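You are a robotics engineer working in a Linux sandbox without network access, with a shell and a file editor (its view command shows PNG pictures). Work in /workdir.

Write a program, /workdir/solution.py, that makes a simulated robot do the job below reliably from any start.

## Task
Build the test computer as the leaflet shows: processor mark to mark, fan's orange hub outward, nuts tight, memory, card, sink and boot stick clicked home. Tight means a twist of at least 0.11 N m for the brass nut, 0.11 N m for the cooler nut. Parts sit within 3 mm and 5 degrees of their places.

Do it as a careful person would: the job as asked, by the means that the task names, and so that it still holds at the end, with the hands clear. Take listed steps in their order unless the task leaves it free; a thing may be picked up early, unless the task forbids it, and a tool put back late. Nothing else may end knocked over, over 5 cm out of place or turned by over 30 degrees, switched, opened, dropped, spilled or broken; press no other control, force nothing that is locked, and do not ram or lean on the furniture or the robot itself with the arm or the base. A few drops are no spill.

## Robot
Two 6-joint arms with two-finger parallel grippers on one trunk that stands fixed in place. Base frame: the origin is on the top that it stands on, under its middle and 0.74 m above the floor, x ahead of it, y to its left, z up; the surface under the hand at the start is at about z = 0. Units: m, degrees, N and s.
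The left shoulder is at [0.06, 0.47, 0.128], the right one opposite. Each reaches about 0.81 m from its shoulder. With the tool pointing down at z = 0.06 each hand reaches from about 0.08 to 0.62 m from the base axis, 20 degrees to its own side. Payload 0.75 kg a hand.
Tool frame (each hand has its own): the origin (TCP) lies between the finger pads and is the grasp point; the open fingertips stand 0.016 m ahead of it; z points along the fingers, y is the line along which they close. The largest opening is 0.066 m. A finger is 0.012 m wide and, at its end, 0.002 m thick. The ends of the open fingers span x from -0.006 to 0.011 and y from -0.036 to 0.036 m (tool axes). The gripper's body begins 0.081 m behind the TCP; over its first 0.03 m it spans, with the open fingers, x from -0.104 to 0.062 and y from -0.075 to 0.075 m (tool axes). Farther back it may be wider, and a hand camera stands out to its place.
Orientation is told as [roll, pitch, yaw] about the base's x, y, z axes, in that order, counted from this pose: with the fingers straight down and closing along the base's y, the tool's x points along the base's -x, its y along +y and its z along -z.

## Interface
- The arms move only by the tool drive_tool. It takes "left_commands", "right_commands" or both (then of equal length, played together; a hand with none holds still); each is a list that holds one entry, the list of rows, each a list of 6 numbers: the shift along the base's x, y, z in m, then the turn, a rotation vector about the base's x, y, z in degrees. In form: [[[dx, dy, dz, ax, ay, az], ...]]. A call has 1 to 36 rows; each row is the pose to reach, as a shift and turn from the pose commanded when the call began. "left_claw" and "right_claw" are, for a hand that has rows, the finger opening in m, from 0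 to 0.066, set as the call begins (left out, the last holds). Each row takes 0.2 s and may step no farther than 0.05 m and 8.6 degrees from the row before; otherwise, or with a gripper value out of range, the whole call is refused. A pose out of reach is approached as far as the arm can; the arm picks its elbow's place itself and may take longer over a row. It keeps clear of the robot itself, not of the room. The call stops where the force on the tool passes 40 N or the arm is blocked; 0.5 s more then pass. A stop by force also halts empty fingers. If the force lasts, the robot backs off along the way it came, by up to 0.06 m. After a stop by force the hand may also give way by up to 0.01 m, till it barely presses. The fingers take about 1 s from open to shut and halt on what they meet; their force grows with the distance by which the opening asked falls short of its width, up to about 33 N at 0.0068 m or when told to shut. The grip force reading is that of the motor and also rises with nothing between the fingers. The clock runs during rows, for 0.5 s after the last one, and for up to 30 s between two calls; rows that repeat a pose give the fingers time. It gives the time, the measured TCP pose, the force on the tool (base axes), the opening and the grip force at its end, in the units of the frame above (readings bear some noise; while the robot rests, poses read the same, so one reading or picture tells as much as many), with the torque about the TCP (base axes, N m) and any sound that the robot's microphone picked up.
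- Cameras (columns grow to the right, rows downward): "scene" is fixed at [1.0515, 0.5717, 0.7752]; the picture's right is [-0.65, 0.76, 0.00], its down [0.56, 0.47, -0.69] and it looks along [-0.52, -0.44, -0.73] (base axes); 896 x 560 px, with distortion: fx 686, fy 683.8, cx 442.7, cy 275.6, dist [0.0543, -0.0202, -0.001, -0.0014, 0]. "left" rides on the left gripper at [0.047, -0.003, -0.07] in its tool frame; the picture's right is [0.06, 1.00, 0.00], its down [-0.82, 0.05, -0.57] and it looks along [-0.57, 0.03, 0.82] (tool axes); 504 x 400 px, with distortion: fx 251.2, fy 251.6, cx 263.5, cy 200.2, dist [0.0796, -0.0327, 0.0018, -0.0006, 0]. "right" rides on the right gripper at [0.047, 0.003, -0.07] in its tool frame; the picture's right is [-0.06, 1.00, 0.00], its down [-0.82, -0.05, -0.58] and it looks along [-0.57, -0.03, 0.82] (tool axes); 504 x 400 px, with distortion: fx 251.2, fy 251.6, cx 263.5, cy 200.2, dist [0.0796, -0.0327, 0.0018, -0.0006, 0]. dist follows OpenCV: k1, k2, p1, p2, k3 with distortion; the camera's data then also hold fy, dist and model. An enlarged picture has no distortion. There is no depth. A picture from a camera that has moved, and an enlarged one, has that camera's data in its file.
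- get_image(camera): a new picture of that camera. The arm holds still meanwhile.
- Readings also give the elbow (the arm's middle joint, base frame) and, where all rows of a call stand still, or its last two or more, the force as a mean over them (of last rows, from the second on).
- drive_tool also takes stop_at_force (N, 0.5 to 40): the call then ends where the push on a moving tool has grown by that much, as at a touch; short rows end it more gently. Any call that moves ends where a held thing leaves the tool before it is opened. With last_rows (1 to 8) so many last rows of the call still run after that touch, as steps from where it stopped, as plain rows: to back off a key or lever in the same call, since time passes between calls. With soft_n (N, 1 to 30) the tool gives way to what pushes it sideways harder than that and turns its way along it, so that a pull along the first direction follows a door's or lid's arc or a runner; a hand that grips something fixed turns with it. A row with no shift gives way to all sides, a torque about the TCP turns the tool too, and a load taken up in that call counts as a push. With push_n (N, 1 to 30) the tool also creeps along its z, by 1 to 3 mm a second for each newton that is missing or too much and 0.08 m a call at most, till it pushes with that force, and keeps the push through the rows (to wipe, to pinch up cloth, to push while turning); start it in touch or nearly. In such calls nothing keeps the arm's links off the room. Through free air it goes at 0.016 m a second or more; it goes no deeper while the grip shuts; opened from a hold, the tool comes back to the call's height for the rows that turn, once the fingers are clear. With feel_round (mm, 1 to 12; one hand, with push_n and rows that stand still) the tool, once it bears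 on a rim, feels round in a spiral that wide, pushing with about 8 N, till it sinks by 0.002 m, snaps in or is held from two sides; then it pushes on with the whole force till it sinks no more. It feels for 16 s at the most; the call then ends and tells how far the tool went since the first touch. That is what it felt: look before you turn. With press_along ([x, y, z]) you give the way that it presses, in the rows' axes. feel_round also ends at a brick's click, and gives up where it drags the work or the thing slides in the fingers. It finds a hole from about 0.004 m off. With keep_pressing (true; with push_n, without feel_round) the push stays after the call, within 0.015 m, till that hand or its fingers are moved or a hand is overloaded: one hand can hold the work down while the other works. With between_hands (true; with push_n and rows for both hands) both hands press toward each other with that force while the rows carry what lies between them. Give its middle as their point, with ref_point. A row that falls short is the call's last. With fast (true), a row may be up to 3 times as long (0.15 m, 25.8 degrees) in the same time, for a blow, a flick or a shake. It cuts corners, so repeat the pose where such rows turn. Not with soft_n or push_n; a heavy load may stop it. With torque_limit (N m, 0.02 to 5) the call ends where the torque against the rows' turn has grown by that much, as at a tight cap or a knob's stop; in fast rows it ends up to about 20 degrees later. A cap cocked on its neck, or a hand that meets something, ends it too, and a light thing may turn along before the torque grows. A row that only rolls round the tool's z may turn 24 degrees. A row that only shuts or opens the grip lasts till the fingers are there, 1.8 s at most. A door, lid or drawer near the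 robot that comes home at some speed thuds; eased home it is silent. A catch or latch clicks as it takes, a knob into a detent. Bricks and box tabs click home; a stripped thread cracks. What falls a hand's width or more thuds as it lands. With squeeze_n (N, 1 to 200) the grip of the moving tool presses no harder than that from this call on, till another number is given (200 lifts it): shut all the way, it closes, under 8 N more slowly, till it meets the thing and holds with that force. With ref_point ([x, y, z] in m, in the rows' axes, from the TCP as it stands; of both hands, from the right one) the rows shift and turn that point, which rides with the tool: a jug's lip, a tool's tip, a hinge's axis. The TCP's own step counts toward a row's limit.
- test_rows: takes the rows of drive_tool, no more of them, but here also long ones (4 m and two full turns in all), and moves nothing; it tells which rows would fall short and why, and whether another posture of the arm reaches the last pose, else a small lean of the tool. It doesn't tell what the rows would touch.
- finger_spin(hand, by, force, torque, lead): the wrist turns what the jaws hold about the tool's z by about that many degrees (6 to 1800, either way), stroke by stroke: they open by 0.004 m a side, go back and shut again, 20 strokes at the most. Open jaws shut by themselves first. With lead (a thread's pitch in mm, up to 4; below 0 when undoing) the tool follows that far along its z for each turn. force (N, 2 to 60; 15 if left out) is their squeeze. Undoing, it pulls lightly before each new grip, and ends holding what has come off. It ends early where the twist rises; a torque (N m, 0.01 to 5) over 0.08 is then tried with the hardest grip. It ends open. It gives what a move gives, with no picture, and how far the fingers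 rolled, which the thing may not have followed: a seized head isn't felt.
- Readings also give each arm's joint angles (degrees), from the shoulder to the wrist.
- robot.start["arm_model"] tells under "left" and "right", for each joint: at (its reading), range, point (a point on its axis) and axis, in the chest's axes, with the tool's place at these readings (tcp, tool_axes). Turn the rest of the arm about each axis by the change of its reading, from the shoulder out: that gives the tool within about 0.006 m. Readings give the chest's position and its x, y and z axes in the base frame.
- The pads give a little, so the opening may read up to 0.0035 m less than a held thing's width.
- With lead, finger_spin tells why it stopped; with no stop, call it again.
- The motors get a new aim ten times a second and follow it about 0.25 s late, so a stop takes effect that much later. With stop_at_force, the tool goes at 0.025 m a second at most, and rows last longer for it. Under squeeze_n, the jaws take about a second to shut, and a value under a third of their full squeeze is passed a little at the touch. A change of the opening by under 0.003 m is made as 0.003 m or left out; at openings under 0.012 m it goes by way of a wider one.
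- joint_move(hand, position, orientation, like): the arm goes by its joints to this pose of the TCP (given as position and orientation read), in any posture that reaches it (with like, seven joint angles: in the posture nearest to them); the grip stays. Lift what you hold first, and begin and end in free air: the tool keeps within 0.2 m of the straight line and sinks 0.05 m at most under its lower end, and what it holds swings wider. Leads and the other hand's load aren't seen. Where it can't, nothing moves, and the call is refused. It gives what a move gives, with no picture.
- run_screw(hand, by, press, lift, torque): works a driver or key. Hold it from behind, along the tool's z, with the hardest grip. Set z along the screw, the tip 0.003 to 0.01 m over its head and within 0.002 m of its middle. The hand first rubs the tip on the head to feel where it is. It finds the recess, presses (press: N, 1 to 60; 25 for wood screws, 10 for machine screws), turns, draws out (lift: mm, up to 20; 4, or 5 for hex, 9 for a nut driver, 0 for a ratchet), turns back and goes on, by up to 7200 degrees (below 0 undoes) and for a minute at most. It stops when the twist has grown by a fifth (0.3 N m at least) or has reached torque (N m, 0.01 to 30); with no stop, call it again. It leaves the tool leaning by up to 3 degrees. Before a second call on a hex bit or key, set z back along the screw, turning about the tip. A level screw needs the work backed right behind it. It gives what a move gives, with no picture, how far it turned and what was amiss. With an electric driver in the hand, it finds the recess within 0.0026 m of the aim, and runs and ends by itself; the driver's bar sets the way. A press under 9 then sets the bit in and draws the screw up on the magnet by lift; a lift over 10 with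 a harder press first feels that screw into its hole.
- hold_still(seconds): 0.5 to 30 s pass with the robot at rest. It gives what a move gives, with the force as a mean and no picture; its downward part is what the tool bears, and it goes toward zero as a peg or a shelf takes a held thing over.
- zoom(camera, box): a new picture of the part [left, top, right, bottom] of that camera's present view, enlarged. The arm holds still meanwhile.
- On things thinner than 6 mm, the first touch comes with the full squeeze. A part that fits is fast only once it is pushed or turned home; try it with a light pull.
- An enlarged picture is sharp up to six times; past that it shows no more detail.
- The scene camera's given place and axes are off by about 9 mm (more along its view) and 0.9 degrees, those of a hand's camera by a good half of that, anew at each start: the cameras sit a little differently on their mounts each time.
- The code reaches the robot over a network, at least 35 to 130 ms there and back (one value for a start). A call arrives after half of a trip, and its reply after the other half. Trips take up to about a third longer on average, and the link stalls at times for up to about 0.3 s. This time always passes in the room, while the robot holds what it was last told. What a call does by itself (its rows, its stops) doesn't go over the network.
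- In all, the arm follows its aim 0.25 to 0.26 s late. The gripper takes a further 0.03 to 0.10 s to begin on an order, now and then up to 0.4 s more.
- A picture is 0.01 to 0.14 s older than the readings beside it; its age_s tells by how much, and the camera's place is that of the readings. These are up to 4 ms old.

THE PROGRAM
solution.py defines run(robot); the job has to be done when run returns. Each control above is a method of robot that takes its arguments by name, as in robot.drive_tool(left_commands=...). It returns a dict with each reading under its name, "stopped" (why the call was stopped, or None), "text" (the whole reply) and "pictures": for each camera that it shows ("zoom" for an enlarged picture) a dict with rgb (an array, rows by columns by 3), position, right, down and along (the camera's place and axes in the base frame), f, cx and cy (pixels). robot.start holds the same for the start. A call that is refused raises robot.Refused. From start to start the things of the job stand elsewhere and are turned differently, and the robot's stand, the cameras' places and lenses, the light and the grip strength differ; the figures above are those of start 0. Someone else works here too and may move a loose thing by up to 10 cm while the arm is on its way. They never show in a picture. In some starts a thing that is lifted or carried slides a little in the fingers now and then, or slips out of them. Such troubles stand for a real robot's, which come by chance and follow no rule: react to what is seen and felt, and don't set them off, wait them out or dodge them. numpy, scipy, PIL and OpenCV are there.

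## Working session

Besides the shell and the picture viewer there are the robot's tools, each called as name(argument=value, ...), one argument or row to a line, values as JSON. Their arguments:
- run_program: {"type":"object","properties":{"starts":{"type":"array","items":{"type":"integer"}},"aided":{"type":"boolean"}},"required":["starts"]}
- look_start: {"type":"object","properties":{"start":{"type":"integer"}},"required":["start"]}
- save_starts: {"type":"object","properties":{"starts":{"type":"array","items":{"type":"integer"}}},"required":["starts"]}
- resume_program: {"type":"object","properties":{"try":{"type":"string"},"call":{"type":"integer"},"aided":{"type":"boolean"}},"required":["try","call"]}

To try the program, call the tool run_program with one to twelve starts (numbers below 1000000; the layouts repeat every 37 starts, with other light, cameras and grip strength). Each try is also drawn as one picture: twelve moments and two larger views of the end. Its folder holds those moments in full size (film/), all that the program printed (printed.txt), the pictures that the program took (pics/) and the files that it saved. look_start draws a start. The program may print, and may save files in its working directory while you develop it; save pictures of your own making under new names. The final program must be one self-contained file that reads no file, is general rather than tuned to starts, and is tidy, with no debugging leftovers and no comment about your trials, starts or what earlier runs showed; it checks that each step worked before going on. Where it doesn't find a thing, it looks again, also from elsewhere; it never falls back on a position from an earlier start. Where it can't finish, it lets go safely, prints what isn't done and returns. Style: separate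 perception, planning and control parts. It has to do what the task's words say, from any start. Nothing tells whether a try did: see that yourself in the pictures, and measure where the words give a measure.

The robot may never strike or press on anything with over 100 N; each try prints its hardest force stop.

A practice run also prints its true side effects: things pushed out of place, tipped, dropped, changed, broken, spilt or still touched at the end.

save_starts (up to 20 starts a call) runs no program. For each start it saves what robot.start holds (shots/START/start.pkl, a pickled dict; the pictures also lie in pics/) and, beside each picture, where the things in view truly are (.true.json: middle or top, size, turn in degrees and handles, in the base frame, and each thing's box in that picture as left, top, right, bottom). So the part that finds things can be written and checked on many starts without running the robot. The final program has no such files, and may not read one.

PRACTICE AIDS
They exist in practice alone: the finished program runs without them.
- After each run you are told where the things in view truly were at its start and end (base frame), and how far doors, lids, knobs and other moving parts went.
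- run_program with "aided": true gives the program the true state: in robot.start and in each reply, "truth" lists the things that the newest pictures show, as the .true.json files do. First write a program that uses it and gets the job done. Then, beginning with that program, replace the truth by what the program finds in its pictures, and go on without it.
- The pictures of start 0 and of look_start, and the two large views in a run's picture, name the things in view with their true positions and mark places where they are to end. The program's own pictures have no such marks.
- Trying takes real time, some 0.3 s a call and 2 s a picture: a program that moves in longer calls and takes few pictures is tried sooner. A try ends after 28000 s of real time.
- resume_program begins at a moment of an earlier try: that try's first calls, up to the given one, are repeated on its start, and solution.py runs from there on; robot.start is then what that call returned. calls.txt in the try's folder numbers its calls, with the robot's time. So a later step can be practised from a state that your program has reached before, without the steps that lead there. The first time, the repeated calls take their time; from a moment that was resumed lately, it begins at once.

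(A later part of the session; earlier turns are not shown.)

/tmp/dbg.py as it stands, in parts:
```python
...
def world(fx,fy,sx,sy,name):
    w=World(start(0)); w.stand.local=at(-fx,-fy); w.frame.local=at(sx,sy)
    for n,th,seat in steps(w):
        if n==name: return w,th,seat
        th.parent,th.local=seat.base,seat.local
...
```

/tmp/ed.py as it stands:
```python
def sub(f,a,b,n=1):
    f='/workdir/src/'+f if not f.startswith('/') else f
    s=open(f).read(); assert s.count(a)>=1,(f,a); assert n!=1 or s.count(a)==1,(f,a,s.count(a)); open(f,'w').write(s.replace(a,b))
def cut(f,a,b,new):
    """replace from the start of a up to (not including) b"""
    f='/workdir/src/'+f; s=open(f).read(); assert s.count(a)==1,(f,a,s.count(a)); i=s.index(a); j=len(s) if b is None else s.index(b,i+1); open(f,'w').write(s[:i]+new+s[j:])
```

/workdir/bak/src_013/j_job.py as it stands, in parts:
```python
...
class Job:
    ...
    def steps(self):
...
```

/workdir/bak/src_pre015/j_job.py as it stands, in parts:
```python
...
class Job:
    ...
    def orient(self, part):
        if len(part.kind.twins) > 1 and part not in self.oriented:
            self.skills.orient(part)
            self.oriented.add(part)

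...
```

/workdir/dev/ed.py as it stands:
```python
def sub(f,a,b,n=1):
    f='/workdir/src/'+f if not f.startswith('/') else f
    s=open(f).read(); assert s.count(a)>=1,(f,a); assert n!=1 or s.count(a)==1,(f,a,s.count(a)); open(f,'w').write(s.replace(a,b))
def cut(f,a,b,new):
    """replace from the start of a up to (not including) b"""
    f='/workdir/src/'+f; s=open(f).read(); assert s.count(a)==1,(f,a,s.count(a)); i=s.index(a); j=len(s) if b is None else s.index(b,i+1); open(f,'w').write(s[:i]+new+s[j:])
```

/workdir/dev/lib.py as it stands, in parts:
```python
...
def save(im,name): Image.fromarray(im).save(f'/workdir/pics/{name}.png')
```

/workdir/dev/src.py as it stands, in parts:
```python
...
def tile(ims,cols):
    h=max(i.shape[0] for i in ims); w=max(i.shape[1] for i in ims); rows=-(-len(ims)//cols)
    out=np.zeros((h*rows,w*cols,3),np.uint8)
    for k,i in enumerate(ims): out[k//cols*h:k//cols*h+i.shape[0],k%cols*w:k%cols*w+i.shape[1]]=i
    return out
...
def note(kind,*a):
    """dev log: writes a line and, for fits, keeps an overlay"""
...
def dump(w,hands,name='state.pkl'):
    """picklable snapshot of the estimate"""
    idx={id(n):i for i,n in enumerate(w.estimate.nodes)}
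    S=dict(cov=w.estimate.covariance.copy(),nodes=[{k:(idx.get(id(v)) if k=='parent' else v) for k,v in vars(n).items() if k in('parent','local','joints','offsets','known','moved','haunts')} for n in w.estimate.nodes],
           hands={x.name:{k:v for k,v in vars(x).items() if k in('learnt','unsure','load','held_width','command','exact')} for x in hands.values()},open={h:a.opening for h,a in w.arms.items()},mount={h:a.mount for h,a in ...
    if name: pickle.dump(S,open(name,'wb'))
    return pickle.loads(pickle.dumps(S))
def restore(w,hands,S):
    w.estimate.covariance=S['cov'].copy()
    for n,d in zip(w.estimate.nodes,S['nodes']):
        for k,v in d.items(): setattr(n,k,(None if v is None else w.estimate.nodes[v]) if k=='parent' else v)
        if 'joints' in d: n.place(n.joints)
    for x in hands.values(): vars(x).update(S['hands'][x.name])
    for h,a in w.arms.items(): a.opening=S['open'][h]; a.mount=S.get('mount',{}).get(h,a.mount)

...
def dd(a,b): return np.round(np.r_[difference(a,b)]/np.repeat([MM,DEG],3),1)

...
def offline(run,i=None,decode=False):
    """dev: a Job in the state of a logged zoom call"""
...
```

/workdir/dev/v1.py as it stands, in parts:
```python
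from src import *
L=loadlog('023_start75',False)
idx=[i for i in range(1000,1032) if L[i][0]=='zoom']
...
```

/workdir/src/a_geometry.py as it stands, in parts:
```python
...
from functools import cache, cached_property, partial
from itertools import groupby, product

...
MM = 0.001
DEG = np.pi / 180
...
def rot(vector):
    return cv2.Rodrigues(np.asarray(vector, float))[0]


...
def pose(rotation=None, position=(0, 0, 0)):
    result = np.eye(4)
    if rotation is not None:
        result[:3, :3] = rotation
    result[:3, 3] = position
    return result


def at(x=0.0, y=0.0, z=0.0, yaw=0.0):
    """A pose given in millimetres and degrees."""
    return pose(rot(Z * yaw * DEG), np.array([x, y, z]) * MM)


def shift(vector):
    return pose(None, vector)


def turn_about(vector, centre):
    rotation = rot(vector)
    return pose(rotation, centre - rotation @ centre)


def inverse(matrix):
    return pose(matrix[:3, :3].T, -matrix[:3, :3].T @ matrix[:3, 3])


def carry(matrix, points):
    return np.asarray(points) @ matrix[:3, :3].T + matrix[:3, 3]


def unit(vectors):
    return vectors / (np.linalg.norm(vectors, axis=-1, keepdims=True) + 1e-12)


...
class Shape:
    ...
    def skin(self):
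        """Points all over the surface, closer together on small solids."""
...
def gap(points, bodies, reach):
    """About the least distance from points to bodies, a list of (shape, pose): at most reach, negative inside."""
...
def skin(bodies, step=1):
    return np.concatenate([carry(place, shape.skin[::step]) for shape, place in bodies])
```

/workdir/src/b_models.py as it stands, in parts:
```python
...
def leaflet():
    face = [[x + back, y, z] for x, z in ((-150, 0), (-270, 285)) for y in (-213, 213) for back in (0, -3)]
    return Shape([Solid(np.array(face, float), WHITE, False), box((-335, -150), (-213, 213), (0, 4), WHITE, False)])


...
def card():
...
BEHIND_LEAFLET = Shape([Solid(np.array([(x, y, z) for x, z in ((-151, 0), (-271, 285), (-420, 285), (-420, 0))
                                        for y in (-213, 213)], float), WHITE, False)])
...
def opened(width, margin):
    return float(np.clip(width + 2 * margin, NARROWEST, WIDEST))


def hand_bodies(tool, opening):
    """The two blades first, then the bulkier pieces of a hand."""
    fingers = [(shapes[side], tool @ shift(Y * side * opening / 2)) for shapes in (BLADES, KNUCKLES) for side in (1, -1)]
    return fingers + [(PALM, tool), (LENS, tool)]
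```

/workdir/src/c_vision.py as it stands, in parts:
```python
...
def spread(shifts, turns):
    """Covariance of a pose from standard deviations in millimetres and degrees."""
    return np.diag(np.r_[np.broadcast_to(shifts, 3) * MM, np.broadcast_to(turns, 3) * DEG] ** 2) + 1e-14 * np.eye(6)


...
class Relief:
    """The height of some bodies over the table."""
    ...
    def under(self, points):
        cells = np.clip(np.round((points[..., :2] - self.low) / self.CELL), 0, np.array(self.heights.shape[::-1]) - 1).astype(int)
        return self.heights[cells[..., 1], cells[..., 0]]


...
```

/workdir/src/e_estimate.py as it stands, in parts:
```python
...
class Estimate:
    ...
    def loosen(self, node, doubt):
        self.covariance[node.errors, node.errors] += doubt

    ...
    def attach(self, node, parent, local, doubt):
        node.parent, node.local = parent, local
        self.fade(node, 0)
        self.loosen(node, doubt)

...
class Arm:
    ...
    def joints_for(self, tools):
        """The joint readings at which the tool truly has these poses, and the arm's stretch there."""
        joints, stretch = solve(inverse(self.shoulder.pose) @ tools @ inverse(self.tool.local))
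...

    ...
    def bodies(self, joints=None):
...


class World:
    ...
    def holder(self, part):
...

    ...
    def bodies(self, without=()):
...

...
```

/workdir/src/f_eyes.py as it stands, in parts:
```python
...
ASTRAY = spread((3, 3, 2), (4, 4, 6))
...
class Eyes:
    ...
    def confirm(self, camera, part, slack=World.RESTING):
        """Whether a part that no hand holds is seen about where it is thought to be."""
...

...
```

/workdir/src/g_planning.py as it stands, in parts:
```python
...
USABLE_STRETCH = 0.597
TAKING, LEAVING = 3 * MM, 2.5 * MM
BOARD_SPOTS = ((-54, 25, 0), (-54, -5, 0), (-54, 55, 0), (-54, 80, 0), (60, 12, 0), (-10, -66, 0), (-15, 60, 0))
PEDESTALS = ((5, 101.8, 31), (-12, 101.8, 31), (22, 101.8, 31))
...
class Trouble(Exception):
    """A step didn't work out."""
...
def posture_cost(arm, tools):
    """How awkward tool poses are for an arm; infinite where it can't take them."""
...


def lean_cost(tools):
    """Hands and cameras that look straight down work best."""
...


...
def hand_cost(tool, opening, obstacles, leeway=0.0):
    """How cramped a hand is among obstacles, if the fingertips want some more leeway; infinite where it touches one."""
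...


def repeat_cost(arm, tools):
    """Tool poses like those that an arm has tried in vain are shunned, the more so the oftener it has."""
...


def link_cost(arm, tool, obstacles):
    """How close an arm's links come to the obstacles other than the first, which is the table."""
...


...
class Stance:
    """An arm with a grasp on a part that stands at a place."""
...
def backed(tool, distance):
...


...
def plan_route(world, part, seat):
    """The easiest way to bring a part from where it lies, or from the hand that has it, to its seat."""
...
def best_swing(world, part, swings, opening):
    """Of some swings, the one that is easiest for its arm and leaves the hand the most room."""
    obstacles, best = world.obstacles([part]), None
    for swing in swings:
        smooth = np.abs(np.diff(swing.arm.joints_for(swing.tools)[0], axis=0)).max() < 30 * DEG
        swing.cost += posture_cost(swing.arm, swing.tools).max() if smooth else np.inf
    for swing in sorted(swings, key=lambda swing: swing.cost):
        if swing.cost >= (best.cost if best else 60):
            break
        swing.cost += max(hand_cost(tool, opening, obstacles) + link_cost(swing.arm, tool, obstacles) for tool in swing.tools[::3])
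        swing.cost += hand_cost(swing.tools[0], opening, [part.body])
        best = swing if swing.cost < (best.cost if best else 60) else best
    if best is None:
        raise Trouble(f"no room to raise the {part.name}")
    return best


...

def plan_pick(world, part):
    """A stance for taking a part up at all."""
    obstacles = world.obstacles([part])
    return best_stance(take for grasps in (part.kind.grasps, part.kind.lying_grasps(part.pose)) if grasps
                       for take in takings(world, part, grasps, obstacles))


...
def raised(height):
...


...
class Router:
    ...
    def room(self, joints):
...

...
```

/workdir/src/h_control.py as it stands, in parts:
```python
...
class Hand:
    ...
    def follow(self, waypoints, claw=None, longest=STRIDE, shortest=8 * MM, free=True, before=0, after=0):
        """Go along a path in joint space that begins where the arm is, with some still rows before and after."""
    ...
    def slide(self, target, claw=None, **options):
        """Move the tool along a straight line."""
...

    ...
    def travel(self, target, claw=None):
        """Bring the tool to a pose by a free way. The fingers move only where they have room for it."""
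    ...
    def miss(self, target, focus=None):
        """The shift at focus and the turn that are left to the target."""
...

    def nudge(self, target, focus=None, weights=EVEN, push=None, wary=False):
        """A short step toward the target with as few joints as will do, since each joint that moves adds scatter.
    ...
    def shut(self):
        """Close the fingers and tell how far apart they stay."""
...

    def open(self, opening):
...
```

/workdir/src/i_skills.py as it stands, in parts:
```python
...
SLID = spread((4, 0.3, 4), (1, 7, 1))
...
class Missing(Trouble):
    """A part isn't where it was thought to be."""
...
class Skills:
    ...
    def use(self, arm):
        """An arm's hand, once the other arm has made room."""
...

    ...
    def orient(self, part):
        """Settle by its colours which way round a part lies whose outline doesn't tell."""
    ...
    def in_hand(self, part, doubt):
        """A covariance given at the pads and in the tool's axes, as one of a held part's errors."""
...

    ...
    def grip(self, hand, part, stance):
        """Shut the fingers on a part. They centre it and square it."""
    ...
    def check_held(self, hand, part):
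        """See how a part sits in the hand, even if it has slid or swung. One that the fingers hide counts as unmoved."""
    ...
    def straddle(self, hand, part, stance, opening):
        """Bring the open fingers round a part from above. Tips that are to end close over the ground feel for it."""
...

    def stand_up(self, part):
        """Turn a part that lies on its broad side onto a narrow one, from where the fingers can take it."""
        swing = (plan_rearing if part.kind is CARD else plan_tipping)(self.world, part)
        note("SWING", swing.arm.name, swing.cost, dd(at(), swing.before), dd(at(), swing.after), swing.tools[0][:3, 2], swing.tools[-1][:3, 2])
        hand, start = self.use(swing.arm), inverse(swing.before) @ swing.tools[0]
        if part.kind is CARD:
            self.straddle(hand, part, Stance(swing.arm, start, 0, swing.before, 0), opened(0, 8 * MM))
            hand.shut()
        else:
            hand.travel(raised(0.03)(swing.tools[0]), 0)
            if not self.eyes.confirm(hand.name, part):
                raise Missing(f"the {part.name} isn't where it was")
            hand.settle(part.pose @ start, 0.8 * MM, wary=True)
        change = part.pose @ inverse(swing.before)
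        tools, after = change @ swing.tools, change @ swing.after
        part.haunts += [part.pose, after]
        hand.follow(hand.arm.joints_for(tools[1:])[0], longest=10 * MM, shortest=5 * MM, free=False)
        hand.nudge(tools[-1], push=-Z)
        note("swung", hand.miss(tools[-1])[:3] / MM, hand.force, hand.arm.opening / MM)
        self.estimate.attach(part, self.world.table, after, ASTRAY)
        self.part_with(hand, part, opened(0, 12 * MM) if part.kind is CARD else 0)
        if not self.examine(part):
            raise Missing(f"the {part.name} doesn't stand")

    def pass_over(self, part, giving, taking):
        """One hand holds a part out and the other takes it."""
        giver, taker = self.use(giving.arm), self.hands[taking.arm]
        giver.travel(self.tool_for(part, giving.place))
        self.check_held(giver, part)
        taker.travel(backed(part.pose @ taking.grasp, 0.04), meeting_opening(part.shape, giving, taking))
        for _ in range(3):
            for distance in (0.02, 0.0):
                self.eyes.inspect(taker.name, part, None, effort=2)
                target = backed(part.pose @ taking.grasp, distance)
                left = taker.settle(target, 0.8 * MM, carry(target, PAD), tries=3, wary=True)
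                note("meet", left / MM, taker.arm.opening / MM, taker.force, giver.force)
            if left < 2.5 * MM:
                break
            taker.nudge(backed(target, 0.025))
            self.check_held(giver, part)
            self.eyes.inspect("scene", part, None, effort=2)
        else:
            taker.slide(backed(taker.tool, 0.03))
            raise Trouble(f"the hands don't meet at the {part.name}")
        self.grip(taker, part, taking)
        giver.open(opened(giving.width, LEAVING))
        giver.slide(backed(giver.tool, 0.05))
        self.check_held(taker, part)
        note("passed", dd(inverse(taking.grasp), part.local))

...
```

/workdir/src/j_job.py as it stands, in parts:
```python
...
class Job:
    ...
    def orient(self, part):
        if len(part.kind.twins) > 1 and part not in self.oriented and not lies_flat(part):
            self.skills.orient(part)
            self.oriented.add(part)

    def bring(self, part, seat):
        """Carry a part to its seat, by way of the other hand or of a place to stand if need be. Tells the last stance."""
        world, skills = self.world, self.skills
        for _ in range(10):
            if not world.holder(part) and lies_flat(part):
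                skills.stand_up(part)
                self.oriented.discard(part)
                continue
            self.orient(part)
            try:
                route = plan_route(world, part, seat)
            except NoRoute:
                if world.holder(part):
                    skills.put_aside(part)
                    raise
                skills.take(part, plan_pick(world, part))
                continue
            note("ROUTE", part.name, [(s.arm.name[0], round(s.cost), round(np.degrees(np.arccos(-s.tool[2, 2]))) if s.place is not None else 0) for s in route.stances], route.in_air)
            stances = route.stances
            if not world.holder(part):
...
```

View /workdir/pics/t.png

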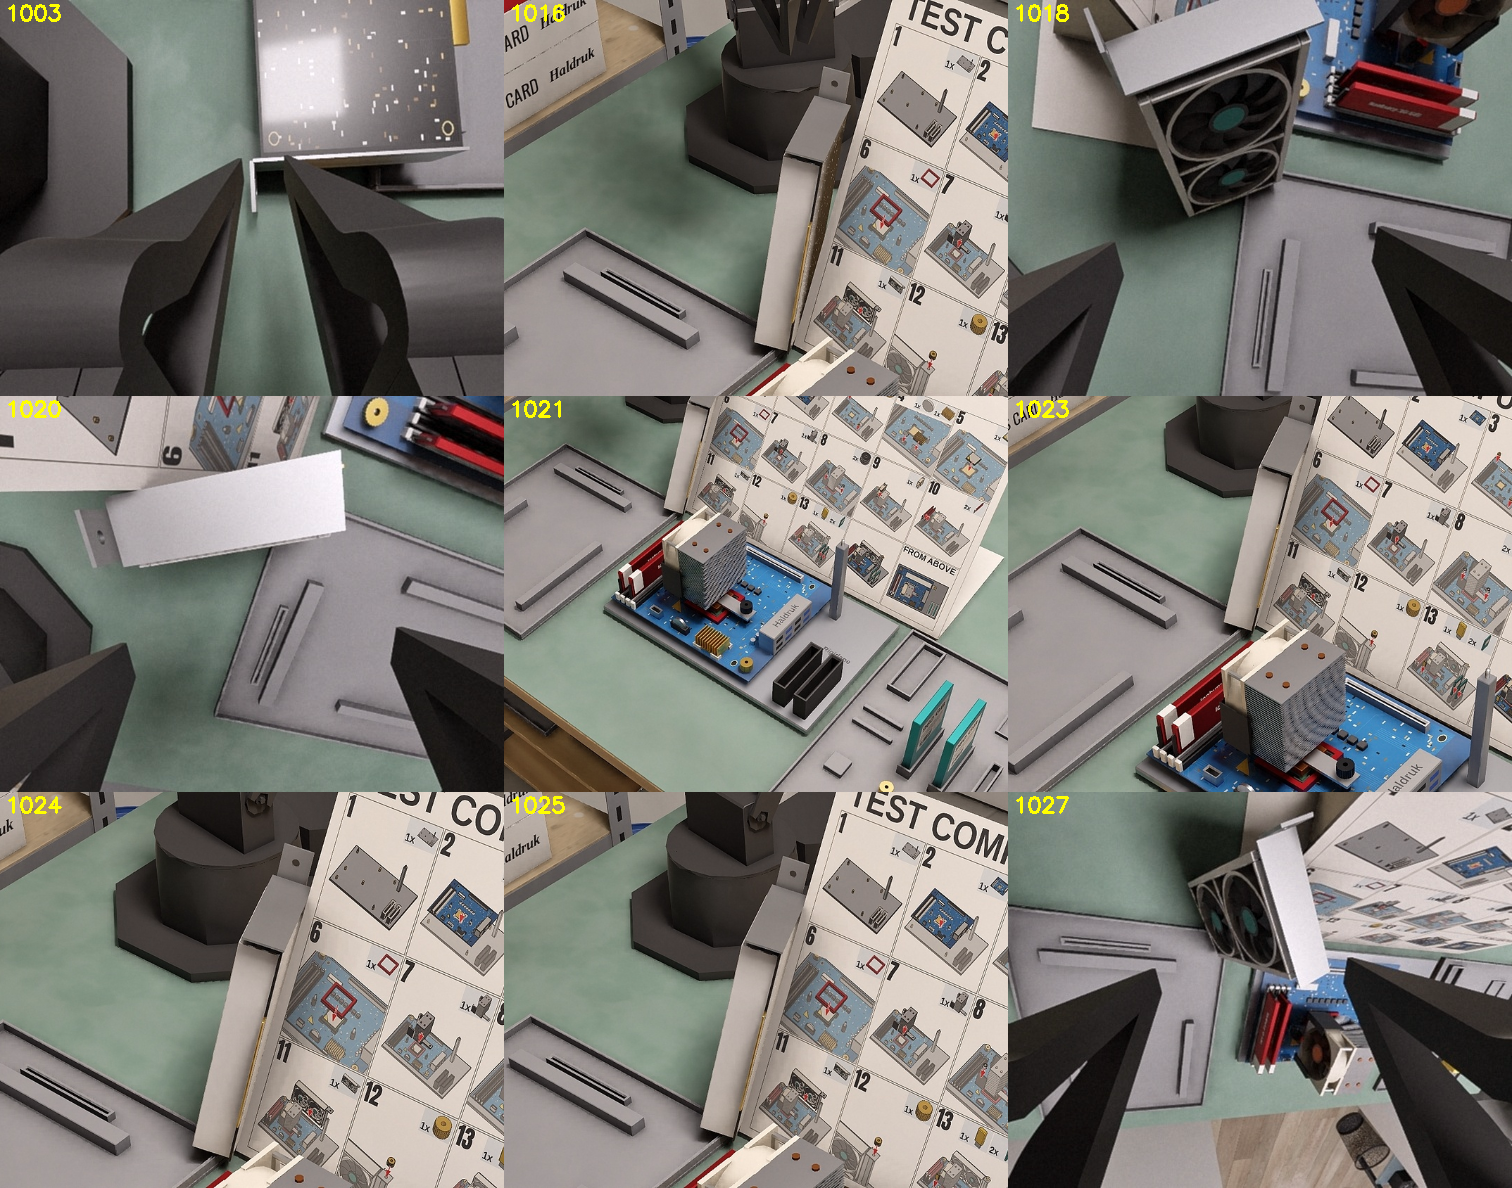

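```bash
cd /workdir; for r in runs/01[6-9]*; do if grep -q "SWING right" $r/log.txt 2>/dev/null; then echo == $r; ./lg $(basename $r) | sed -n '/SWING right/,/REVIEW video/p' | grep -E "SWING|locate|ROUTE|TROUBLE|REVIEW|passed|taken" | cut -c1-130 | head -9; fi; done; sed -n '/^class Relief/,/^def likely/p' src/c_vision.py; sed -n '/def obstacles/,/^class /p; /def bodies/,+4p' src/e_estimate.py | head -50; sed -n '/^def gap/,/^def /p' src/a_geometry.py; sed -n '184,222p' src/b_models.py
```

```text
== runs/016_start149
[1139 1961] SWING right 4.22 [-114.7 -331.3 47.3 136.5 1.2 -116. ] [-117.1 -212.4 88.2 73.9 -61.6 -61.6] [ 0.12 0.61 -0.78] [ 0.13
[1158 1991] locate video card 7 0.72 0.33 3 [-131.9 -182.4 94.5 84.3 -58.1 -42.6]
[1158 1991] ROUTE video card [('r', 7, 16), ('r', 2, 68), ('l', 3, 68), ('l', 4, 30)] True
[1166 2030] taken [ 1.61 -0.79 -6.6 ] 30.3 [-0.9 0. 0.4 0.4 0.5 0. ]
[1184 2051] passed [ 1. -0.4 -0.3 0.6 0.3 -0.3]
[1213 2085] ROUTE brass nut [('l', 3, 8), ('l', 2, 7)] False
[1227 2103] taken [ 0.21 0.3 -4.9 ] 14.6 [-0.6 0.2 0.5 -0.1 -0. 0.4]
[1246 2121] REVIEW brass nut [T, T] True 4.2 3.91 [-0.4 0.4 3.9 -0. 1.2 -0.3]
[1289 2288] REVIEW brass nut [T, T] True 0.0 -0.92 [-0.1 0.2 -0.9 -0.1 0. 0.2]
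class Relief:
    """The height of some bodies over the table."""
    CELL = 2 * MM

    def __init__(self, bodies, low, high):
        self.low = low
        self.heights = np.zeros(((high - low) / self.CELL).astype(int)[::-1] + 1, np.float32)
        solids = [carry(place, solid.corners * MM) for shape, place in bodies for solid in shape.solids]
        for corners in sorted(solids, key=lambda corners: corners[:, 2].max()):
            plan = cv2.convexHull(np.round((corners[:, :2] - low) / self.CELL).astype(np.int32))
            cv2.fillConvexPoly(self.heights, plan, float(corners[:, 2].max()))

    def under(self, points):
        cells = np.clip(np.round((points[..., :2] - self.low) / self.CELL), 0, np.array(self.heights.shape[::-1]) - 1).astype(int)
        return self.heights[cells[..., 1], cells[..., 0]]


def resting(relief, shape, axes, spots, tilts):
    """How a shape comes to rest over each of some spots: for each tilt, its axes, its positions and whether they are uneven."""
    middle = (shape.low + shape.high) / 2
    points = np.concatenate([shape.patches[0], shape.skin[::len(shape.skin) // 60 + 1]]) - middle
    turned = [rot(tilt) @ axes for tilt in tilts]
    levels, uneven = [], []
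    for each in turned:
        offsets = points @ each.T
        grounds = relief.under(spots[:, None] + 0.85 * offsets[:, :2])
        levels.append((grounds - offsets[:, 2]).max(axis=1))
        uneven.append(np.ptp(grounds, axis=1) > 2 * MM)
    lowest = np.argmin(np.array(levels) + 0.004 * np.linalg.norm(tilts, axis=1)[:, None], axis=0)
    for index in np.unique(np.r_[0, lowest]):
        chosen = (lowest == index) | (index == 0)
        yield turned[index], np.c_[spots, levels[index]][chosen] - turned[index] @ middle, uneven[index][chosen]


def landings(relief, shape, place):
    """Where a shape may end that falls straight down: on the highest things under it, or past them."""
    points = carry(place, shape.skin)
    drops = np.maximum(points[:, 2] - relief.under(points), 0)
    steps = np.unique(np.round(np.percentile(drops, (0, 1, 8)) / (3 * MM)))
    return [shift(-Z * step * 3 * MM) @ place for step in steps[steps > 0]]


def likely_places(clues, relief, shape, attitudes, tilts, spots, count):
    def bodies(self, joints=None):
        *links, tool = self.links_at(self.joints if joints is None else joints)
        return hand_bodies(tool, self.opening) + list(zip(LINKS, links))


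    def bodies(self, without=()):
        return [thing.body for thing in self.things if thing.known and thing not in without]

    def obstacles(self, without=()):
    def obstacles(self, without=()):
        """What the arms keep clear of, the table first."""
        """What the arms keep clear of, the table first."""
        return self.bodies(without) + [(BEHIND_LEAFLET, self.leaflet.pose)]


@dataclass(eq=False)
class Seat:
def gap(points, bodies, reach):
    """About the least distance from points to bodies, a list of (shape, pose): at most reach, negative inside."""
    if not bodies:
        return reach
    points = np.ascontiguousarray(points.T)
    corners = np.array([place[:3] for _, place in bodies]) @ np.array([shape.box for shape, _ in bodies])
    apart = np.maximum(corners.min(axis=2) - points.max(axis=1), points.min(axis=1) - corners.max(axis=2)).max(axis=1)
    for index in np.argsort(apart):
        margin = max(reach, 0)
        if apart[index] > margin:
            break
        shape, place = bodies[index]
        local = place[:3, :3].T @ (points - place[:3, 3:])
        local = local[:, ((local > shape.low[:, None] - margin) & (local < shape.high[:, None] + margin)).all(axis=0)]
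        if not local.size:
            continue
        near = True
        for axis, coordinates in enumerate(local):
            near = near & (np.abs(coordinates - shape.middles[:, axis, None]) < shape.halves[:, axis, None] + margin)
        solid, point = np.nonzero(near)
        if len(solid):
            counts = shape.plane_count[solid]
            pair, rank = ranges(counts)
            planes = shape.planes[shape.first_plane[solid][pair] + rank]
            outside = np.einsum("ij,ji->i", planes[:, :3], local[:, point[pair]]) + planes[:, 3]
            reach = min(reach, np.maximum.reduceat(outside, np.cumsum(counts) - counts).min())
    return reach


def skin(bodies, step=1):
def blade(side):
    """The slim end of a finger in the tool's axes, with the hand shut."""
    corners = [[-1.3, 0, 15.3], [8.4, 0, 15.3], [-1.3, 1.9, 15.3], [8.4, 1.9, 15.3],
               [-14.3, 3.5, -20], [15.4, 3.5, -20], [-14.3, 17.4, -20], [15.4, 17.4, -20]]
    return Shape([Solid(np.array(corners) * [1, side, 1], BLACK, False)])


def knuckle(side):
    sections = ((-20, (-14.3, 16), (3.5, 17.4)), (-41, (-22, 24), (5.5, 27)), (-54, (-27, 27), (7, 28)),
                (-81, (-22, 22), (7, 30)))
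    solids = [box(xs, side * np.array(ys), (z,), None).corners for z, xs, ys in sections]
    return Shape([Solid(np.concatenate(part), BLACK, False) for part in (solids[:2], solids[1:])])


FINGER_EDGES = np.array([[[8.44, 1.83, 15.2], [18.35, 24.06, -35]], [[-27.06, 7.03, -55], [-1.32, -0.11, 15.2]],
                         [[-1.32, -0.11, 15.2], [8.44, -0.11, 15.2]]]) * MM
BLADES = {side: blade(side) for side in (1, -1)}
KNUCKLES = {side: knuckle(side) for side in (1, -1)}
PALM = Shape([box((-26, 26), (-75, 75), (-107, -76), BLACK, False), box((-30, 29), (-26, 26), (-205, -81), BLACK, False),
              box((-106, -58), (-22, 22), (-130, -88), BLACK, False), box((-60, -25), (-12, 12), (-135, -95), BLACK, False)])
LENS = Shape([box((37, 62), (-13, 13), (-92, -68), BLACK, False)])
LINKS = (Shape([box((-25, 25), (-45, 45), (-30, 310), BLACK, False), box((-25, 85), (-45, 45), (270, 325), BLACK, False)]),
         Shape([box((-22, 22), (-32, 32), (-25, 320), BLACK, False)]))
PLINTH = Shape([rod((0, 0), 112, (-128, -108), BLACK, exact=False), rod((0, 0), 65, (-108, 20), BLACK, exact=False)])
BEHIND_LEAFLET = Shape([Solid(np.array([(x, y, z) for x, z in ((-151, 0), (-271, 285), (-420, 285), (-420, 0))
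                                        for y in (-213, 213)], float), WHITE, False)])
PAD = np.array([3.3, 0, 11.3]) * MM
TIP = np.array([[-1.3, 0, 15.3], [8.4, 0, 15.3]]) * MM
NARROWEST, WIDEST = 0.0122, 0.066


def opened(width, margin):
    return float(np.clip(width + 2 * margin, NARROWEST, WIDEST))


def hand_bodies(tool, opening):
    """The two blades first, then the bulkier pieces of a hand."""
    fingers = [(shapes[side], tool @ shift(Y * side * opening / 2)) for shapes in (BLADES, KNUCKLES) for side in (1, -1)]
    return fingers + [(PALM, tool), (LENS, tool)]
```

```bash
cd /workdir; cat > dev/e30.py <<'E'
from ed import *
cut('g_planning.py','@dataclass\nclass Swing:','def plan_pick(','''@dataclass
class Swing:
    """A way to raise a part that lies flat about one of its edges: the tool's poses, and the part's before and after."""
    arm: Arm
    tools: np.ndarray
    before: np.ndarray
    after: np.ndarray
    cost: float


def lies_flat(part):
    """Whether a part that is too broad for the fingers lies on its broad side."""
    return part.kind in (FAN, CARD, DRIVE) and abs(part.pose[2, (part.shape.high - part.shape.low).argmin()]) > 0.8


def best_swing(world, part, swings, opening):
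    """Of some swings, the one that is easiest for its arm and leaves the hand the most room; or None."""
    obstacles, best = world.obstacles([part]), None
    for swing in swings:
        smooth = np.abs(np.diff(swing.arm.joints_for(swing.tools)[0], axis=0)).max() < 30 * DEG
        swing.cost += posture_cost(swing.arm, swing.tools).max() + repeat_cost(swing.arm, swing.tools[0]) if smooth else np.inf
    for swing in sorted(swings, key=lambda swing: swing.cost):
        bound = best.cost if best else 60
        if swing.cost >= bound:
            break
        base = swing.cost
        for tool in swing.tools[::3]:
            if swing.cost < bound:
                swing.cost = max(swing.cost, base + hand_cost(tool, opening, obstacles) + link_cost(swing.arm, tool, obstacles))
        best = swing if swing.cost < bound else best
    return best


def plan_rearing(world, card):
    """Lift the card by the tab of its bracket until it stands on its far end. At first the pads slip round on the tab."""
    place, swings = card.pose, []
    spin, angles = unit(np.cross(place[:3, 1], Z)), np.linspace(0, np.arccos(place[2, 1]), 13)
    hinge = min(carry(place, np.array([[0, -80, 58], [30, -80, 58]]) * MM), key=lambda corner: corner[2])
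    places = [turn_about(spin * angle, hinge) @ place for angle in angles]
    for arm, (grasp, _), slip in product(world.arms.values(), CARD_TAB.tools(-X * np.sign(place[2, 0])), (35, 50, 65)):
        tools = np.array([turn_about(-spin * min(angle, slip * DEG), carry(each @ grasp, PAD)) @ each @ grasp
                          for angle, each in zip(angles, places)])
        cost = slip / 20 + max(lean_cost(tools)) / 2 + hand_cost(tools[0], NARROWEST, [card.body])
        swings.append(Swing(arm, tools, place, places[-1], cost))
    return best_swing(world, card, swings, NARROWEST)


def plan_scoop(world, part, place):
    """Slip one open finger under an edge of a slab that stands out over its support, and lift that edge so far
    that the slab comes to lie along the fingers as they shut."""
    half, below, swings = (part.shape.high - part.shape.low) / 2, world.bodies([part]), []
    thin = half.argmin()
    up = place[:3, thin] * np.sign(place[2, thin])
    for axis, sign, slope in product({0, 1, 2} - {thin}, (1, -1), np.radians([28, 33, 39, 46])):
        ahead, length = sign * place[:3, axis], 2 * half[axis]
        spin, angle = np.cross(up, ahead), slope + np.arcsin(ahead[2])
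        hinge = carry(place, part.kind.middle) + ahead * half[axis] - up * half[thin]
        along, across = rot(spin * angle) @ ahead, rot(spin * angle) @ up
        rise = np.arcsin(max(np.sin(angle) - (WIDEST / 2 - half[thin]) * np.cos(angle) / length, 0))
        lift = (ahead - rot(spin * rise) @ ahead) * length + 2 * MM * ahead
        for aside, side in product((0, -0.4, 0.4, -0.75, 0.75), (1, -1)):
            edge = hinge - ahead * length + aside * half[3 - axis - thin] * spin
            axes = np.c_[np.cross(side * across, along), side * across, along]
            front = pose(axes, edge + across * WIDEST / 2 - axes @ TIP.mean(axis=0))
            blade = skin([hand_bodies(front, WIDEST)[side > 0]], 3)
            depths = list(takewhile(lambda depth: gap(blade + along * depth, below, MM) > 0.4 * MM, np.arange(6, 15, 2) * MM))
            if not depths:
                continue
            tools = np.array([shift(along * depths[-1] + share * lift) @ front for share in np.linspace(0, 1, 4)])
            after = shift(lift + across * (WIDEST / 2 - half[thin])) @ turn_about(spin * angle, edge) @ place
            after = max((after @ turn for turn in part.kind.same), key=lambda each: (inverse(each) @ tools[-1])[2, 3])
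            cost = (slope / (14 * DEG) - 1.8) ** 2 * 3 + (4 - depths[-1] / (3.5 * MM)) ** 2 + 4 * aside ** 2
            cost += (part.shape.high[2] - (inverse(after) @ tools[-1])[2, 3]) / (40 * MM)
            swings += [Swing(arm, tools, place, after, cost) for arm in world.arms.values()]
    return best_swing(world, part, swings, WIDEST)


''')
E
./py dev/e30.py; head -22 src/a_geometry.py; sed -n '/^def skin/,/^def /p' src/a_geometry.py | head -8
sed -i 's/^from itertools import groupby, product/from itertools import groupby, product, takewhile/' src/a_geometry.py
cat > dev/sc1.py <<'E'
from src import *
def show(w,p):
    t=time.time(); s=plan_scoop(w,p,p.pose)
    if s is None: return None,time.time()-t
    g=inverse(s.after)@s.tools[-1]
    return (s.arm.name[0],round(s.cost,1),'slope',round(np.degrees(np.arcsin(-s.tools[0][2,2]))),s.tools[0][:2,2].round(1).tolist(),'tip',(carry(g,TIP.mean(0))/MM).round().tolist()),round(time.time()-t,1)
for run,i,nm in(('023_start82',822,'fan'),('023_start93',1245,'slim drive'),('020_start30',811,'fan')):
    L,J,w=offline(run,i)
    p=[p for p in w.parts if p.name==nm and lies_flat(p)][0]
    print(run,dd(at(),p.pose),(p.middle/MM).round(),p.known); p.known=True
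    print(show(w,p))
    pickle.dump(dump(w,J.skills.hands,None),open(f'/workdir/data/flat_{run}.pkl','wb')); pickle.dump(L[0],open(f'/workdir/data/first_{run}.pkl','wb'))
E
./py dev/sc1.py
```

```text
from contextlib import suppress
from copy import copy
from dataclasses import dataclass, field, replace
from functools import cache, cached_property, partial
from itertools import groupby, product

import cv2
import numpy as np
from scipy.spatial import ConvexHull
from scipy.spatial.transform import Rotation

# ======================================================================================
# Geometry
# ======================================================================================

MM = 0.001
DEG = np.pi / 180
X, Y, Z = np.eye(3)
DOWN = np.diag([-1.0, 1.0, -1.0])


def rot(vector):
def skin(bodies, step=1):
    return np.concatenate([carry(place, shape.skin[::step]) for shape, place in bodies])
023_start82 [-106.7  163.6   24.4   90.     2.1    2.1] [-105.  124.   24.] True
(('l', np.float64(7.3), 'slope', 39, [0.0, -0.8], 'tip', [0.0, -0.0, 66.0]), 0.2)
023_start93 [  5.5 281.6  16.9  89.7   1.9   1.3] [  7. 232.  17.] True
(('l', np.float64(12.8), 'slope', 39, [0.8, 0.0], 'tip', [-25.0, -0.0, 13.0]), 0.1)
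020_start30 [-64.8 187.8  23.9  88.8 -16.8 -16.7] [-79. 151.  24.] False
(None, 0.055542707443237305)
```

```bash
cd /workdir; sed -n '77,91p' src/b_models.py; cat > dev/sc2.py <<'E'
from src import *
def world_of(run):
    first=pickle.load(open(f'/workdir/data/first_{run}.pkl','rb'))
    L,J,w=offline([first]); restore(w,J.skills.hands,pickle.load(open(f'/workdir/data/flat_{run}.pkl','rb')))
    return J,w
def settle(w,p,xy,yaw,flip):
    relief=Relief(w.bodies([p]),BENCH_LOW,BENCH_HIGH)
    hx,hz=(p.shape.high-p.shape.low)[[0,2]]/2; t=(p.shape.high-p.shape.low)[1]/2
    gx,gz=np.meshgrid(np.linspace(-hx,hx,41),np.linspace(-hz,hz,41)); pts=np.c_[gx.ravel(),np.full(gx.size,-t*flip),gz.ravel()]
    base=rot(Z*yaw)@rot(X*flip*90*DEG)
    def level(tilt):
        R=rot(np.r_[tilt,0])@base; o=pts@R.T
        return (relief.under(np.r_[xy,0]+o)-o[:,2]).max(),R
    tilt=np.zeros(2); z,R=level(tilt)
    for step in (3,1,.3):
        for _ in range(40):
            c=[(level(tilt+step*DEG*np.array([np.cos(a),np.sin(a)]))[0],a) for a in np.arange(0,6.28,.26)]
            zz,a=min(c)
            if zz>z-1e-5: break
            tilt=tilt+step*DEG*np.array([np.cos(a),np.sin(a)]); z,R=level(tilt)
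    return pose(R,np.r_[xy,z]-R@p.kind.middle),np.degrees(np.linalg.norm(tilt)),z
def plan_view(w,p):
    r=Relief(w.bodies([p]),BENCH_LOW,BENCH_HIGH); im=cv2.applyColorMap(np.clip(r.heights*5000,0,255).astype(np.uint8),cv2.COLORMAP_BONE)
    im=cv2.resize(im,None,fx=3,fy=3,interpolation=cv2.INTER_NEAREST)
    return im,lambda P:np.round((np.asarray(P)[...,:2]-BENCH_LOW)/r.CELL*3).astype(np.int32)
def samples(run,n=40):
    J,w=world_of(run); p=[p for p in w.parts if p.kind in(FAN,DRIVE) and lies_flat(p)][0]; p.known=True
    rng=np.random.default_rng(1); out=[p.pose.copy()]
    while len(out)<n:
        a,b=(np.array([[-90,235],[-240,270]][rng.random()<.3]),np.array([-70,100])) if p.kind is FAN else (np.array([10,[300,340][rng.integers(2)]]),np.array([25,150]))
        xy=(a+(b-a)*rng.random()**1.5+rng.normal(size=2)*35)*MM
        P,tilt,z=settle(w,p,xy,rng.normal()*.5+rng.integers(2)*np.pi,rng.choice([-1,1]))
        if tilt<33 and z<.045 and gap(carry(P,p.shape.skin),[(BEHIND_LEAFLET,w.leaflet.pose)],MM)>0: out.append(P)
    return J,w,p,out
if __name__=='__main__':
  ims=[]
  for run in('023_start82','023_start93','020_start30'):
    J,w,p,out=samples(run); im,px=plan_view(w,p); res=[]
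    for k,P in enumerate(out):
        p.local=P; s=plan_scoop(w,p,P); res.append(-1 if s is None else round(np.degrees(np.arcsin(-s.tools[0][2,2]))))
        col=(255,60,60) if s is None else (60,255,60) if res[-1]<40 else (255,255,0)
        if k<14: cv2.polylines(im,[cv2.convexHull(px(carry(P,p.shape.corners)))],True,col,2 if k==0 else 1)
        cv2.circle(im,tuple(px(p.middle).tolist()),4,col,-1)
    print(run,res,np.mean(np.array(res)>0))
    ims.append(im[px([0,0])[1]:px([0,.47])[1]][::-1,:px([.2,0])[0]])
  save(tile(ims,3)[::1,::1],'t')
E
./py dev/sc2.py; ./py -c "
import cv2; im=cv2.imread('/workdir/pics/t.png'); print(im.shape); cv2.imwrite('/workdir/pics/t.png',cv2.resize(im,None,fx=.65,fy=.65,interpolation=cv2.INTER_AREA))"
```

```text
def leaflet():
    face = [[x + back, y, z] for x, z in ((-150, 0), (-270, 285)) for y in (-213, 213) for back in (0, -3)]
    return Shape([Solid(np.array(face, float), WHITE, False), box((-335, -150), (-213, 213), (0, 4), WHITE, False)])


def frame():
    solids = [bevelled((-105, 105), (-165, 165), (4, 12), ALLOY, 1.5),
              box(about(POST[0], 5.8), about(POST[1], 5.8), (12, 138), ALLOY), stud(*POST, 138, 147)]
    solids += [rod(centre, 4.5, (12, 24), BRASS, sides=6) for centre in BOARD_STUDS + STANDOFFS]
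    solids += [stud(*centre, 24, 33) for centre in BOARD_STUDS]
    for centre in BAYS:
        solids += pocket(centre, (39, 8.9), (12, 47), 3.5, 1.7, (68, 66, 65), (68, 66, 65))
    return Shape(solids)


023_start82 [39, 39, 39, 39, 46, -1, 39, 38, 39, 28, 46, 39, 33, 29, 39, 28, 33, 28, 46, 33, 28, 33, 39, 28, 46, 33, 46, 36, 27, 39, 28, 28, -1, 39, -1, 28, 31, 33, 39, 28] 0.925
023_start93 [39, 29, 28, 35, 39, 28, 26, 30, 25, 33, 39, 32, 32, 28, 28, 35, 23, 46, 39, 26, -1, 28, 28, 32, -1, 28, 38, 28, 29, 33, 28, 33, 26, 25, 32, 26, 37, 39, 26, 26] 0.95
020_start30 [-1, 39, -1, 46, -1, 46, 39, 28, 39, 46, -1, 28, 39, 46, 46, 33, 25, 33, -1, 28, 46, 33, 27, 28, 28, -1, -1, 28, 33, 34, 28, 39, 39, 33, 30, 33, 39, 28, 32, 28] 0.825[ WARN:0@0.007] global loadsave.cpp:275 findDecoder imread_('/workdir/pics/t.png'): can't open/read file: check file path/integrity
Traceback (most recent call last):
  File "<string>", line 2, in <module>
    import cv2; im=cv2.imread('/workdir/pics/t.png'); print(im.shape); cv2.imwrite('/workdir/pics/t.png',cv2.resize(im,None,fx=.65,fy=.65,interpolation=cv2.INTER_AREA))
                                                            ^^^^^^^^
AttributeError: 'NoneType' object has no attribute 'shape'
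```

View /workdir/pics/t.png

```text
The path /workdir/pics/t.png does not exist. Please provide a valid path.
```

```bash
cd /workdir; cat > dev/e31.py <<'E'
from ed import *
cut('i_skills.py','    def stand_up(self, part):','    def pass_over(','''    def slip_under(self, hand, part, tool):
        """Bring the lower of the open fingers down before a slab's edge, and slide it on until it meets the edge."""
        ahead = unit((part.pose @ tool)[:3, 2] * [1, 1, 0])
        hand.travel(backed(shift(-STAND_OFF * ahead) @ part.pose @ tool, 0.03), WIDEST)
        if not any(self.eyes.confirm(camera, part) for camera in (hand.name, "scene")):
            raise Missing(f"the {part.name} isn't where it was")
        target = part.pose @ tool
        before = shift(-STAND_OFF * ahead) @ target
        hand.settle(backed(before, 0.014), 0.8 * MM)
        hand.settle(before, 0.8 * MM, tries=2, wary=True)
        note("before edge", hand.miss(before)[:3] / MM, hand.force)
        for _ in range(2):
            hand.nudge(shift(2 * MM * ahead - 0.5 * MM * Z) @ target, push=-Z)
            note("under", hand.miss(target)[:3] / MM, hand.force)
            if hand.miss(target)[:3] @ ahead < 0:
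                break

    def raise_flat(self, part):
        """Take up a part that lies on its broad side, turning it about its far edge."""
        swing = (plan_rearing if part.kind is CARD else plan_scoop)(self.world, part)
        note("SWING", swing.arm.name, swing.cost, dd(at(), swing.before), dd(at(), swing.after), swing.tools[0][:3, 2], swing.tools[-1][:3, 2])
        hand, start = self.use(swing.arm), inverse(swing.before) @ swing.tools[0]
        swing.arm.tried.append(swing.tools[0])
        if part.kind is CARD:
            self.straddle(hand, part, Stance(swing.arm, start, 0, swing.before, 0), opened(0, 8 * MM))
            hand.shut()
        else:
            self.slip_under(hand, part, start)
        tools = shift(-hand.miss(part.pose @ start)[:3]) @ part.pose @ inverse(swing.before) @ swing.tools
        part.haunts.append(part.pose)
        hand.follow(hand.arm.joints_for(tools[1:])[0], longest=10 * MM, shortest=5 * MM, free=False)
        note("swung", hand.miss(tools[-1])[:3] / MM, hand.force, hand.arm.opening / MM)
        grasp = inverse(swing.after) @ swing.tools[-1]
        self.estimate.attach(part, self.world.table, hand.tool @ inverse(grasp), ASTRAY)
        self.grip(hand, part, Stance(swing.arm, grasp, swing.width, part.pose, 0))
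        hand.slide(raised(0.03)(hand.tool))
        self.estimate.loosen(part, self.in_hand(part, SLID))
        self.check_held(hand, part)
        note("raised", hand.force, hand.arm.opening / MM, dd(inverse(grasp), part.local))

''')
sub('g_planning.py','''    """A way to raise a part that lies flat about one of its edges: the tool's poses, and the part's before and after."""
    arm: Arm
    tools: np.ndarray
''','''    """A way to raise a part that lies flat about one of its edges: the tool's poses, the width that it grips,
    and the part's poses before and after."""
    arm: Arm
    tools: np.ndarray
    width: float
''')
sub('g_planning.py','leaves the hand the most room; or None."""','leaves the hand the most room."""')
sub('g_planning.py','''        best = swing if swing.cost < bound else best
    return best
''','''        best = swing if swing.cost < bound else best
    if best is None:
        raise Trouble(f"no room to raise the {part.name}")
    return best
''')
sub('g_planning.py','Swing(arm, tools, place, places[-1], cost)','Swing(arm, tools, CARD_TAB.width * MM, place, places[-1], cost)')
sub('g_planning.py','Swing(arm, tools, place, after, cost)','Swing(arm, tools, 2 * half[thin], place, after, cost)')
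sub('g_planning.py','def plan_scoop(world, part, place):','def plan_scoop(world, part):')
sub('g_planning.py','''    half, below, swings = (part.shape.high - part.shape.low) / 2, world.bodies([part]), []
''','''    place, half, below, swings = part.pose, (part.shape.high - part.shape.low) / 2, world.bodies([part]), []
''')
sub('g_planning.py','hinge = carry(place, part.kind.middle) + ahead','hinge = part.middle + ahead')
sub('g_planning.py','''            blade = skin([hand_bodies(front, WIDEST)[side > 0]], 3)
''','''            blade = skin([hand_bodies(shift(-back * ahead) @ front, WIDEST)[side > 0] for back in (0, STAND_OFF)], 3)
''')
sub('g_planning.py','TAKING, LEAVING = 3 * MM, 2.5 * MM\n','TAKING, LEAVING, STAND_OFF = 3 * MM, 2.5 * MM, 4 * MM\n')
sub('j_job.py','''            if not world.holder(part) and lies_flat(part):
                skills.stand_up(part)
                self.oriented.discard(part)
                continue
            self.orient(part)
''','''            self.orient(part)
            if not world.holder(part) and lies_flat(part):
                skills.raise_flat(part)
''')
sub('j_job.py',' and part not in self.oriented and not lies_flat(part):',' and part not in self.oriented:')
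E
./py dev/e31.py; sed -n '/def tell_apart/,$p' src/f_eyes.py; cat > dev/sc3.py <<'E'
from src import *
from sc2 import *
def desc(r): return [(s.arm.name[0],round(s.cost),round(np.degrees(np.arccos(-s.tool[2,2]))) if s.place is not None else 0,(s.place[:3,3]/MM).round().tolist() if s.place is not None else 0) for s in r.stances],r.in_air
def after(w,p,s):
    arm=s.arm; T=raised(.03)(s.tools[-1]); arm.joints=arm.joints_for(T)[0]; arm.place(arm.joints); arm.opening=s.width-MM
    w.estimate.attach(p,arm.tool,inverse(s.tools[-1])@s.after,spread(1,1)); t=time.time()
    try: r=desc(plan_route(w,p,seat))
    except Trouble as e: r=repr(e)
    w.estimate.attach(p,w.table,s.before,spread(1,1))
    return r,round(time.time()-t)
for run,step in(('023_start82',10),('023_start93',16)):
    J,w,p,out=samples(run,8); seat=J.steps[step].seat
    for P in out:
        p.local=P
        try: s=plan_scoop(w,p)
        except Trouble as e: print(e); continue
        g=inverse(s.after)@s.tools[-1]
        print(s.arm.name[0],round(s.cost),round(np.degrees(np.arcsin(-s.tools[0][2,2]))),(carry(g,TIP.mean(0))/MM).round(),after(w,p,s))
L,J,w=offline('023_start75',1003); p=w.card; seat=J.steps[13].seat
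s=plan_rearing(w,p); print(s.cost,after(w,p,s))
E
./py dev/sc3.py
```

```text
    def tell_apart(self, camera, part):
        """Turn a part into that one of its look-alike poses whose colours suit a picture. Tells whether the picture settles it."""
        view = self.close_up(camera, part.shape, [part.pose], 0.03)
        self.measure(view, part, slack=World.RESTING)
        scores, count = Clues(view, self.occluders(view, [part])).contest(part.shape, [part.pose @ turn for turn in part.kind.twins])
        second, best = np.sort(scores)[-2:]
        note("twins", part.name, camera, scores, count)
        settled = best - second > max(1.2 * count / len(scores), 160)
        if settled and scores.argmax():
            self.estimate.attach(part, part.parent, part.local @ part.kind.twins[scores.argmax()], 4 * World.RESTING)
        return settledTraceback (most recent call last):
  File "/workdir/dev/sc3.py", line 18, in <module>
    print(s.arm.name[0],round(s.cost),round(np.degrees(np.arcsin(-s.tools[0][2,2]))),(carry(g,TIP.mean(0))/MM).round(),after(w,p,s))
                                                                                                                       ~~~~~^^^^^^^
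  File "/workdir/dev/sc3.py", line 5, in after
    arm=s.arm; T=raised(.03)(s.tools[-1]); arm.joints=arm.joints_for(T)[0]; arm.place(arm.joints); arm.opening=s.width-MM
                                           ^^^^^^^^^^
AttributeError: property 'joints' of 'Arm' object has no setter
```

```bash
cd /workdir; sed -i 's/arm.joints=arm.joints_for(T)\[0\]; arm.place(arm.joints);/arm.linkage.place(arm.joints_for(T)[0]);/' dev/sc3.py; ./py dev/sc3.py 2>&1 | sed 's/\.0\b//g' | cut -c1-230
```

```text
l 7 39 [ 0. -0. 66.] (([('l', 0, 51, [-102, 71, 52]), ('l', 2, 0, [-90, 19, 25]), ('r', 4, 30, [-90, 19, 25]), ('r', 3, 30, [-11, -91, 60])], False), 0)
l 8 39 [16.  0. 68.] (([('l', 0, 51, [-125, 210, 53]), ('l', 2, 0, [-90, 19, 25]), ('r', 4, 30, [-90, 19, 25]), ('r', 3, 30, [-11, -91, 60])], False), 0)
l 8 39 [-16.  -0.  66.] (([('l', 0, 51, [-146, 160, 52]), ('l', 4, 0, [-90, 19, 25]), ('r', 4, 30, [-90, 19, 25]), ('r', 3, 30, [-11, -91, 60])], False), 0)
l 8 39 [30.  0. 66.] (([('l', 0, 51, [-136, 131, 52]), ('l', 2, 0, [-90, 19, 25]), ('r', 4, 30, [-90, 19, 25]), ('r', 3, 30, [-11, -91, 60])], False), 0)
no room to raise the fan
no room to raise the fan
l 11 39 [30.  0. 72.] (([('l', 0, 51, [-36, 161, 48]), ('l', 2, 0, [-90, 19, 25]), ('r', 4, 30, [-90, 19, 25]), ('r', 3, 30, [-11, -91, 60])], False), 0)
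l 13 38 [-16.  -0.  74.] (([('l', 0, 52, [-142, 144, 52]), ('l', 4, 0, [-90, 19, 25]), ('r', 4, 30, [-90, 19, 25]), ('r', 3, 30, [-11, -91, 60])], False), 0)
l 13 39 [-25.  -0.  13.] (([('l', 0, 51, [24, 282, 68]), ('l', 2, 86, [-111, -39, 337]), ('r', 1, 86, [-111, -39, 337]), ('r', 0, 0, 0), ('r', 1, 62, [-87, -4, 225]), ('l', 2, 62, [-87, -4, 225]), ('l', 3, 23, [25, 132, 17])], Tru
l 4 29 [21. -0. 50.] ("NoRoute('no way to bring the slim drive to its place')", 0)
l 5 28 [-21.   0.  88.] (([('l', 0, 62, [0, 201, 61]), ('l', 2, 88, [-188, 41, 339]), ('r', 2, 88, [-188, 41, 339]), ('r', 0, 0, 0), ('r', 1, 62, [-87, -4, 225]), ('l', 2, 62, [-87, -4, 225]), ('l', 3, 23, [25, 132, 17])], True), 
l 8 35 [-21.  -0.  50.] (([('l', 0, 55, [-4, 253, 71]), ('l', 2, 87, [-155, 42, 346]), ('r', 2, 87, [-155, 42, 346]), ('r', 0, 0, 0), ('r', 1, 62, [-87, -4, 225]), ('l', 2, 62, [-87, -4, 225]), ('l', 3, 23, [25, 132, 17])], True),
l 7 39 [21.  0. 30.] ("NoRoute('no way to bring the slim drive to its place')", 0)
l 5 28 [-21.  -0.  70.] (([('l', 0, 62, [-7, 181, 63]), ('l', 2, 88, [-181, 42, 334]), ('r', 2, 88, [-181, 42, 334]), ('r', 0, 0, 0), ('r', 1, 62, [-87, -4, 225]), ('l', 2, 62, [-87, -4, 225]), ('l', 3, 23, [25, 132, 17])], True),
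l 3 26 [-21.   0.  70.] (([('l', 0, 64, [-78, 247, 64]), ('l', 2, 88, [-181, 42, 334]), ('r', 2, 88, [-181, 42, 334]), ('r', 0, 0, 0), ('r', 1, 62, [-87, -4, 225]), ('l', 2, 62, [-87, -4, 225]), ('l', 3, 23, [25, 132, 17])], True)
l 6 30 [21. -0. 70.] ("NoRoute('no way to bring the slim drive to its place')", 0)
4.229439202908191 (([('r', 0, 8, [-117, -213, 118]), ('r', 4, 60, [-71, 163, 183]), ('l', 2, 14, [-71, 163, 183]), ('l', 6, 15, [-113, -6, 28])], True), 1)
```

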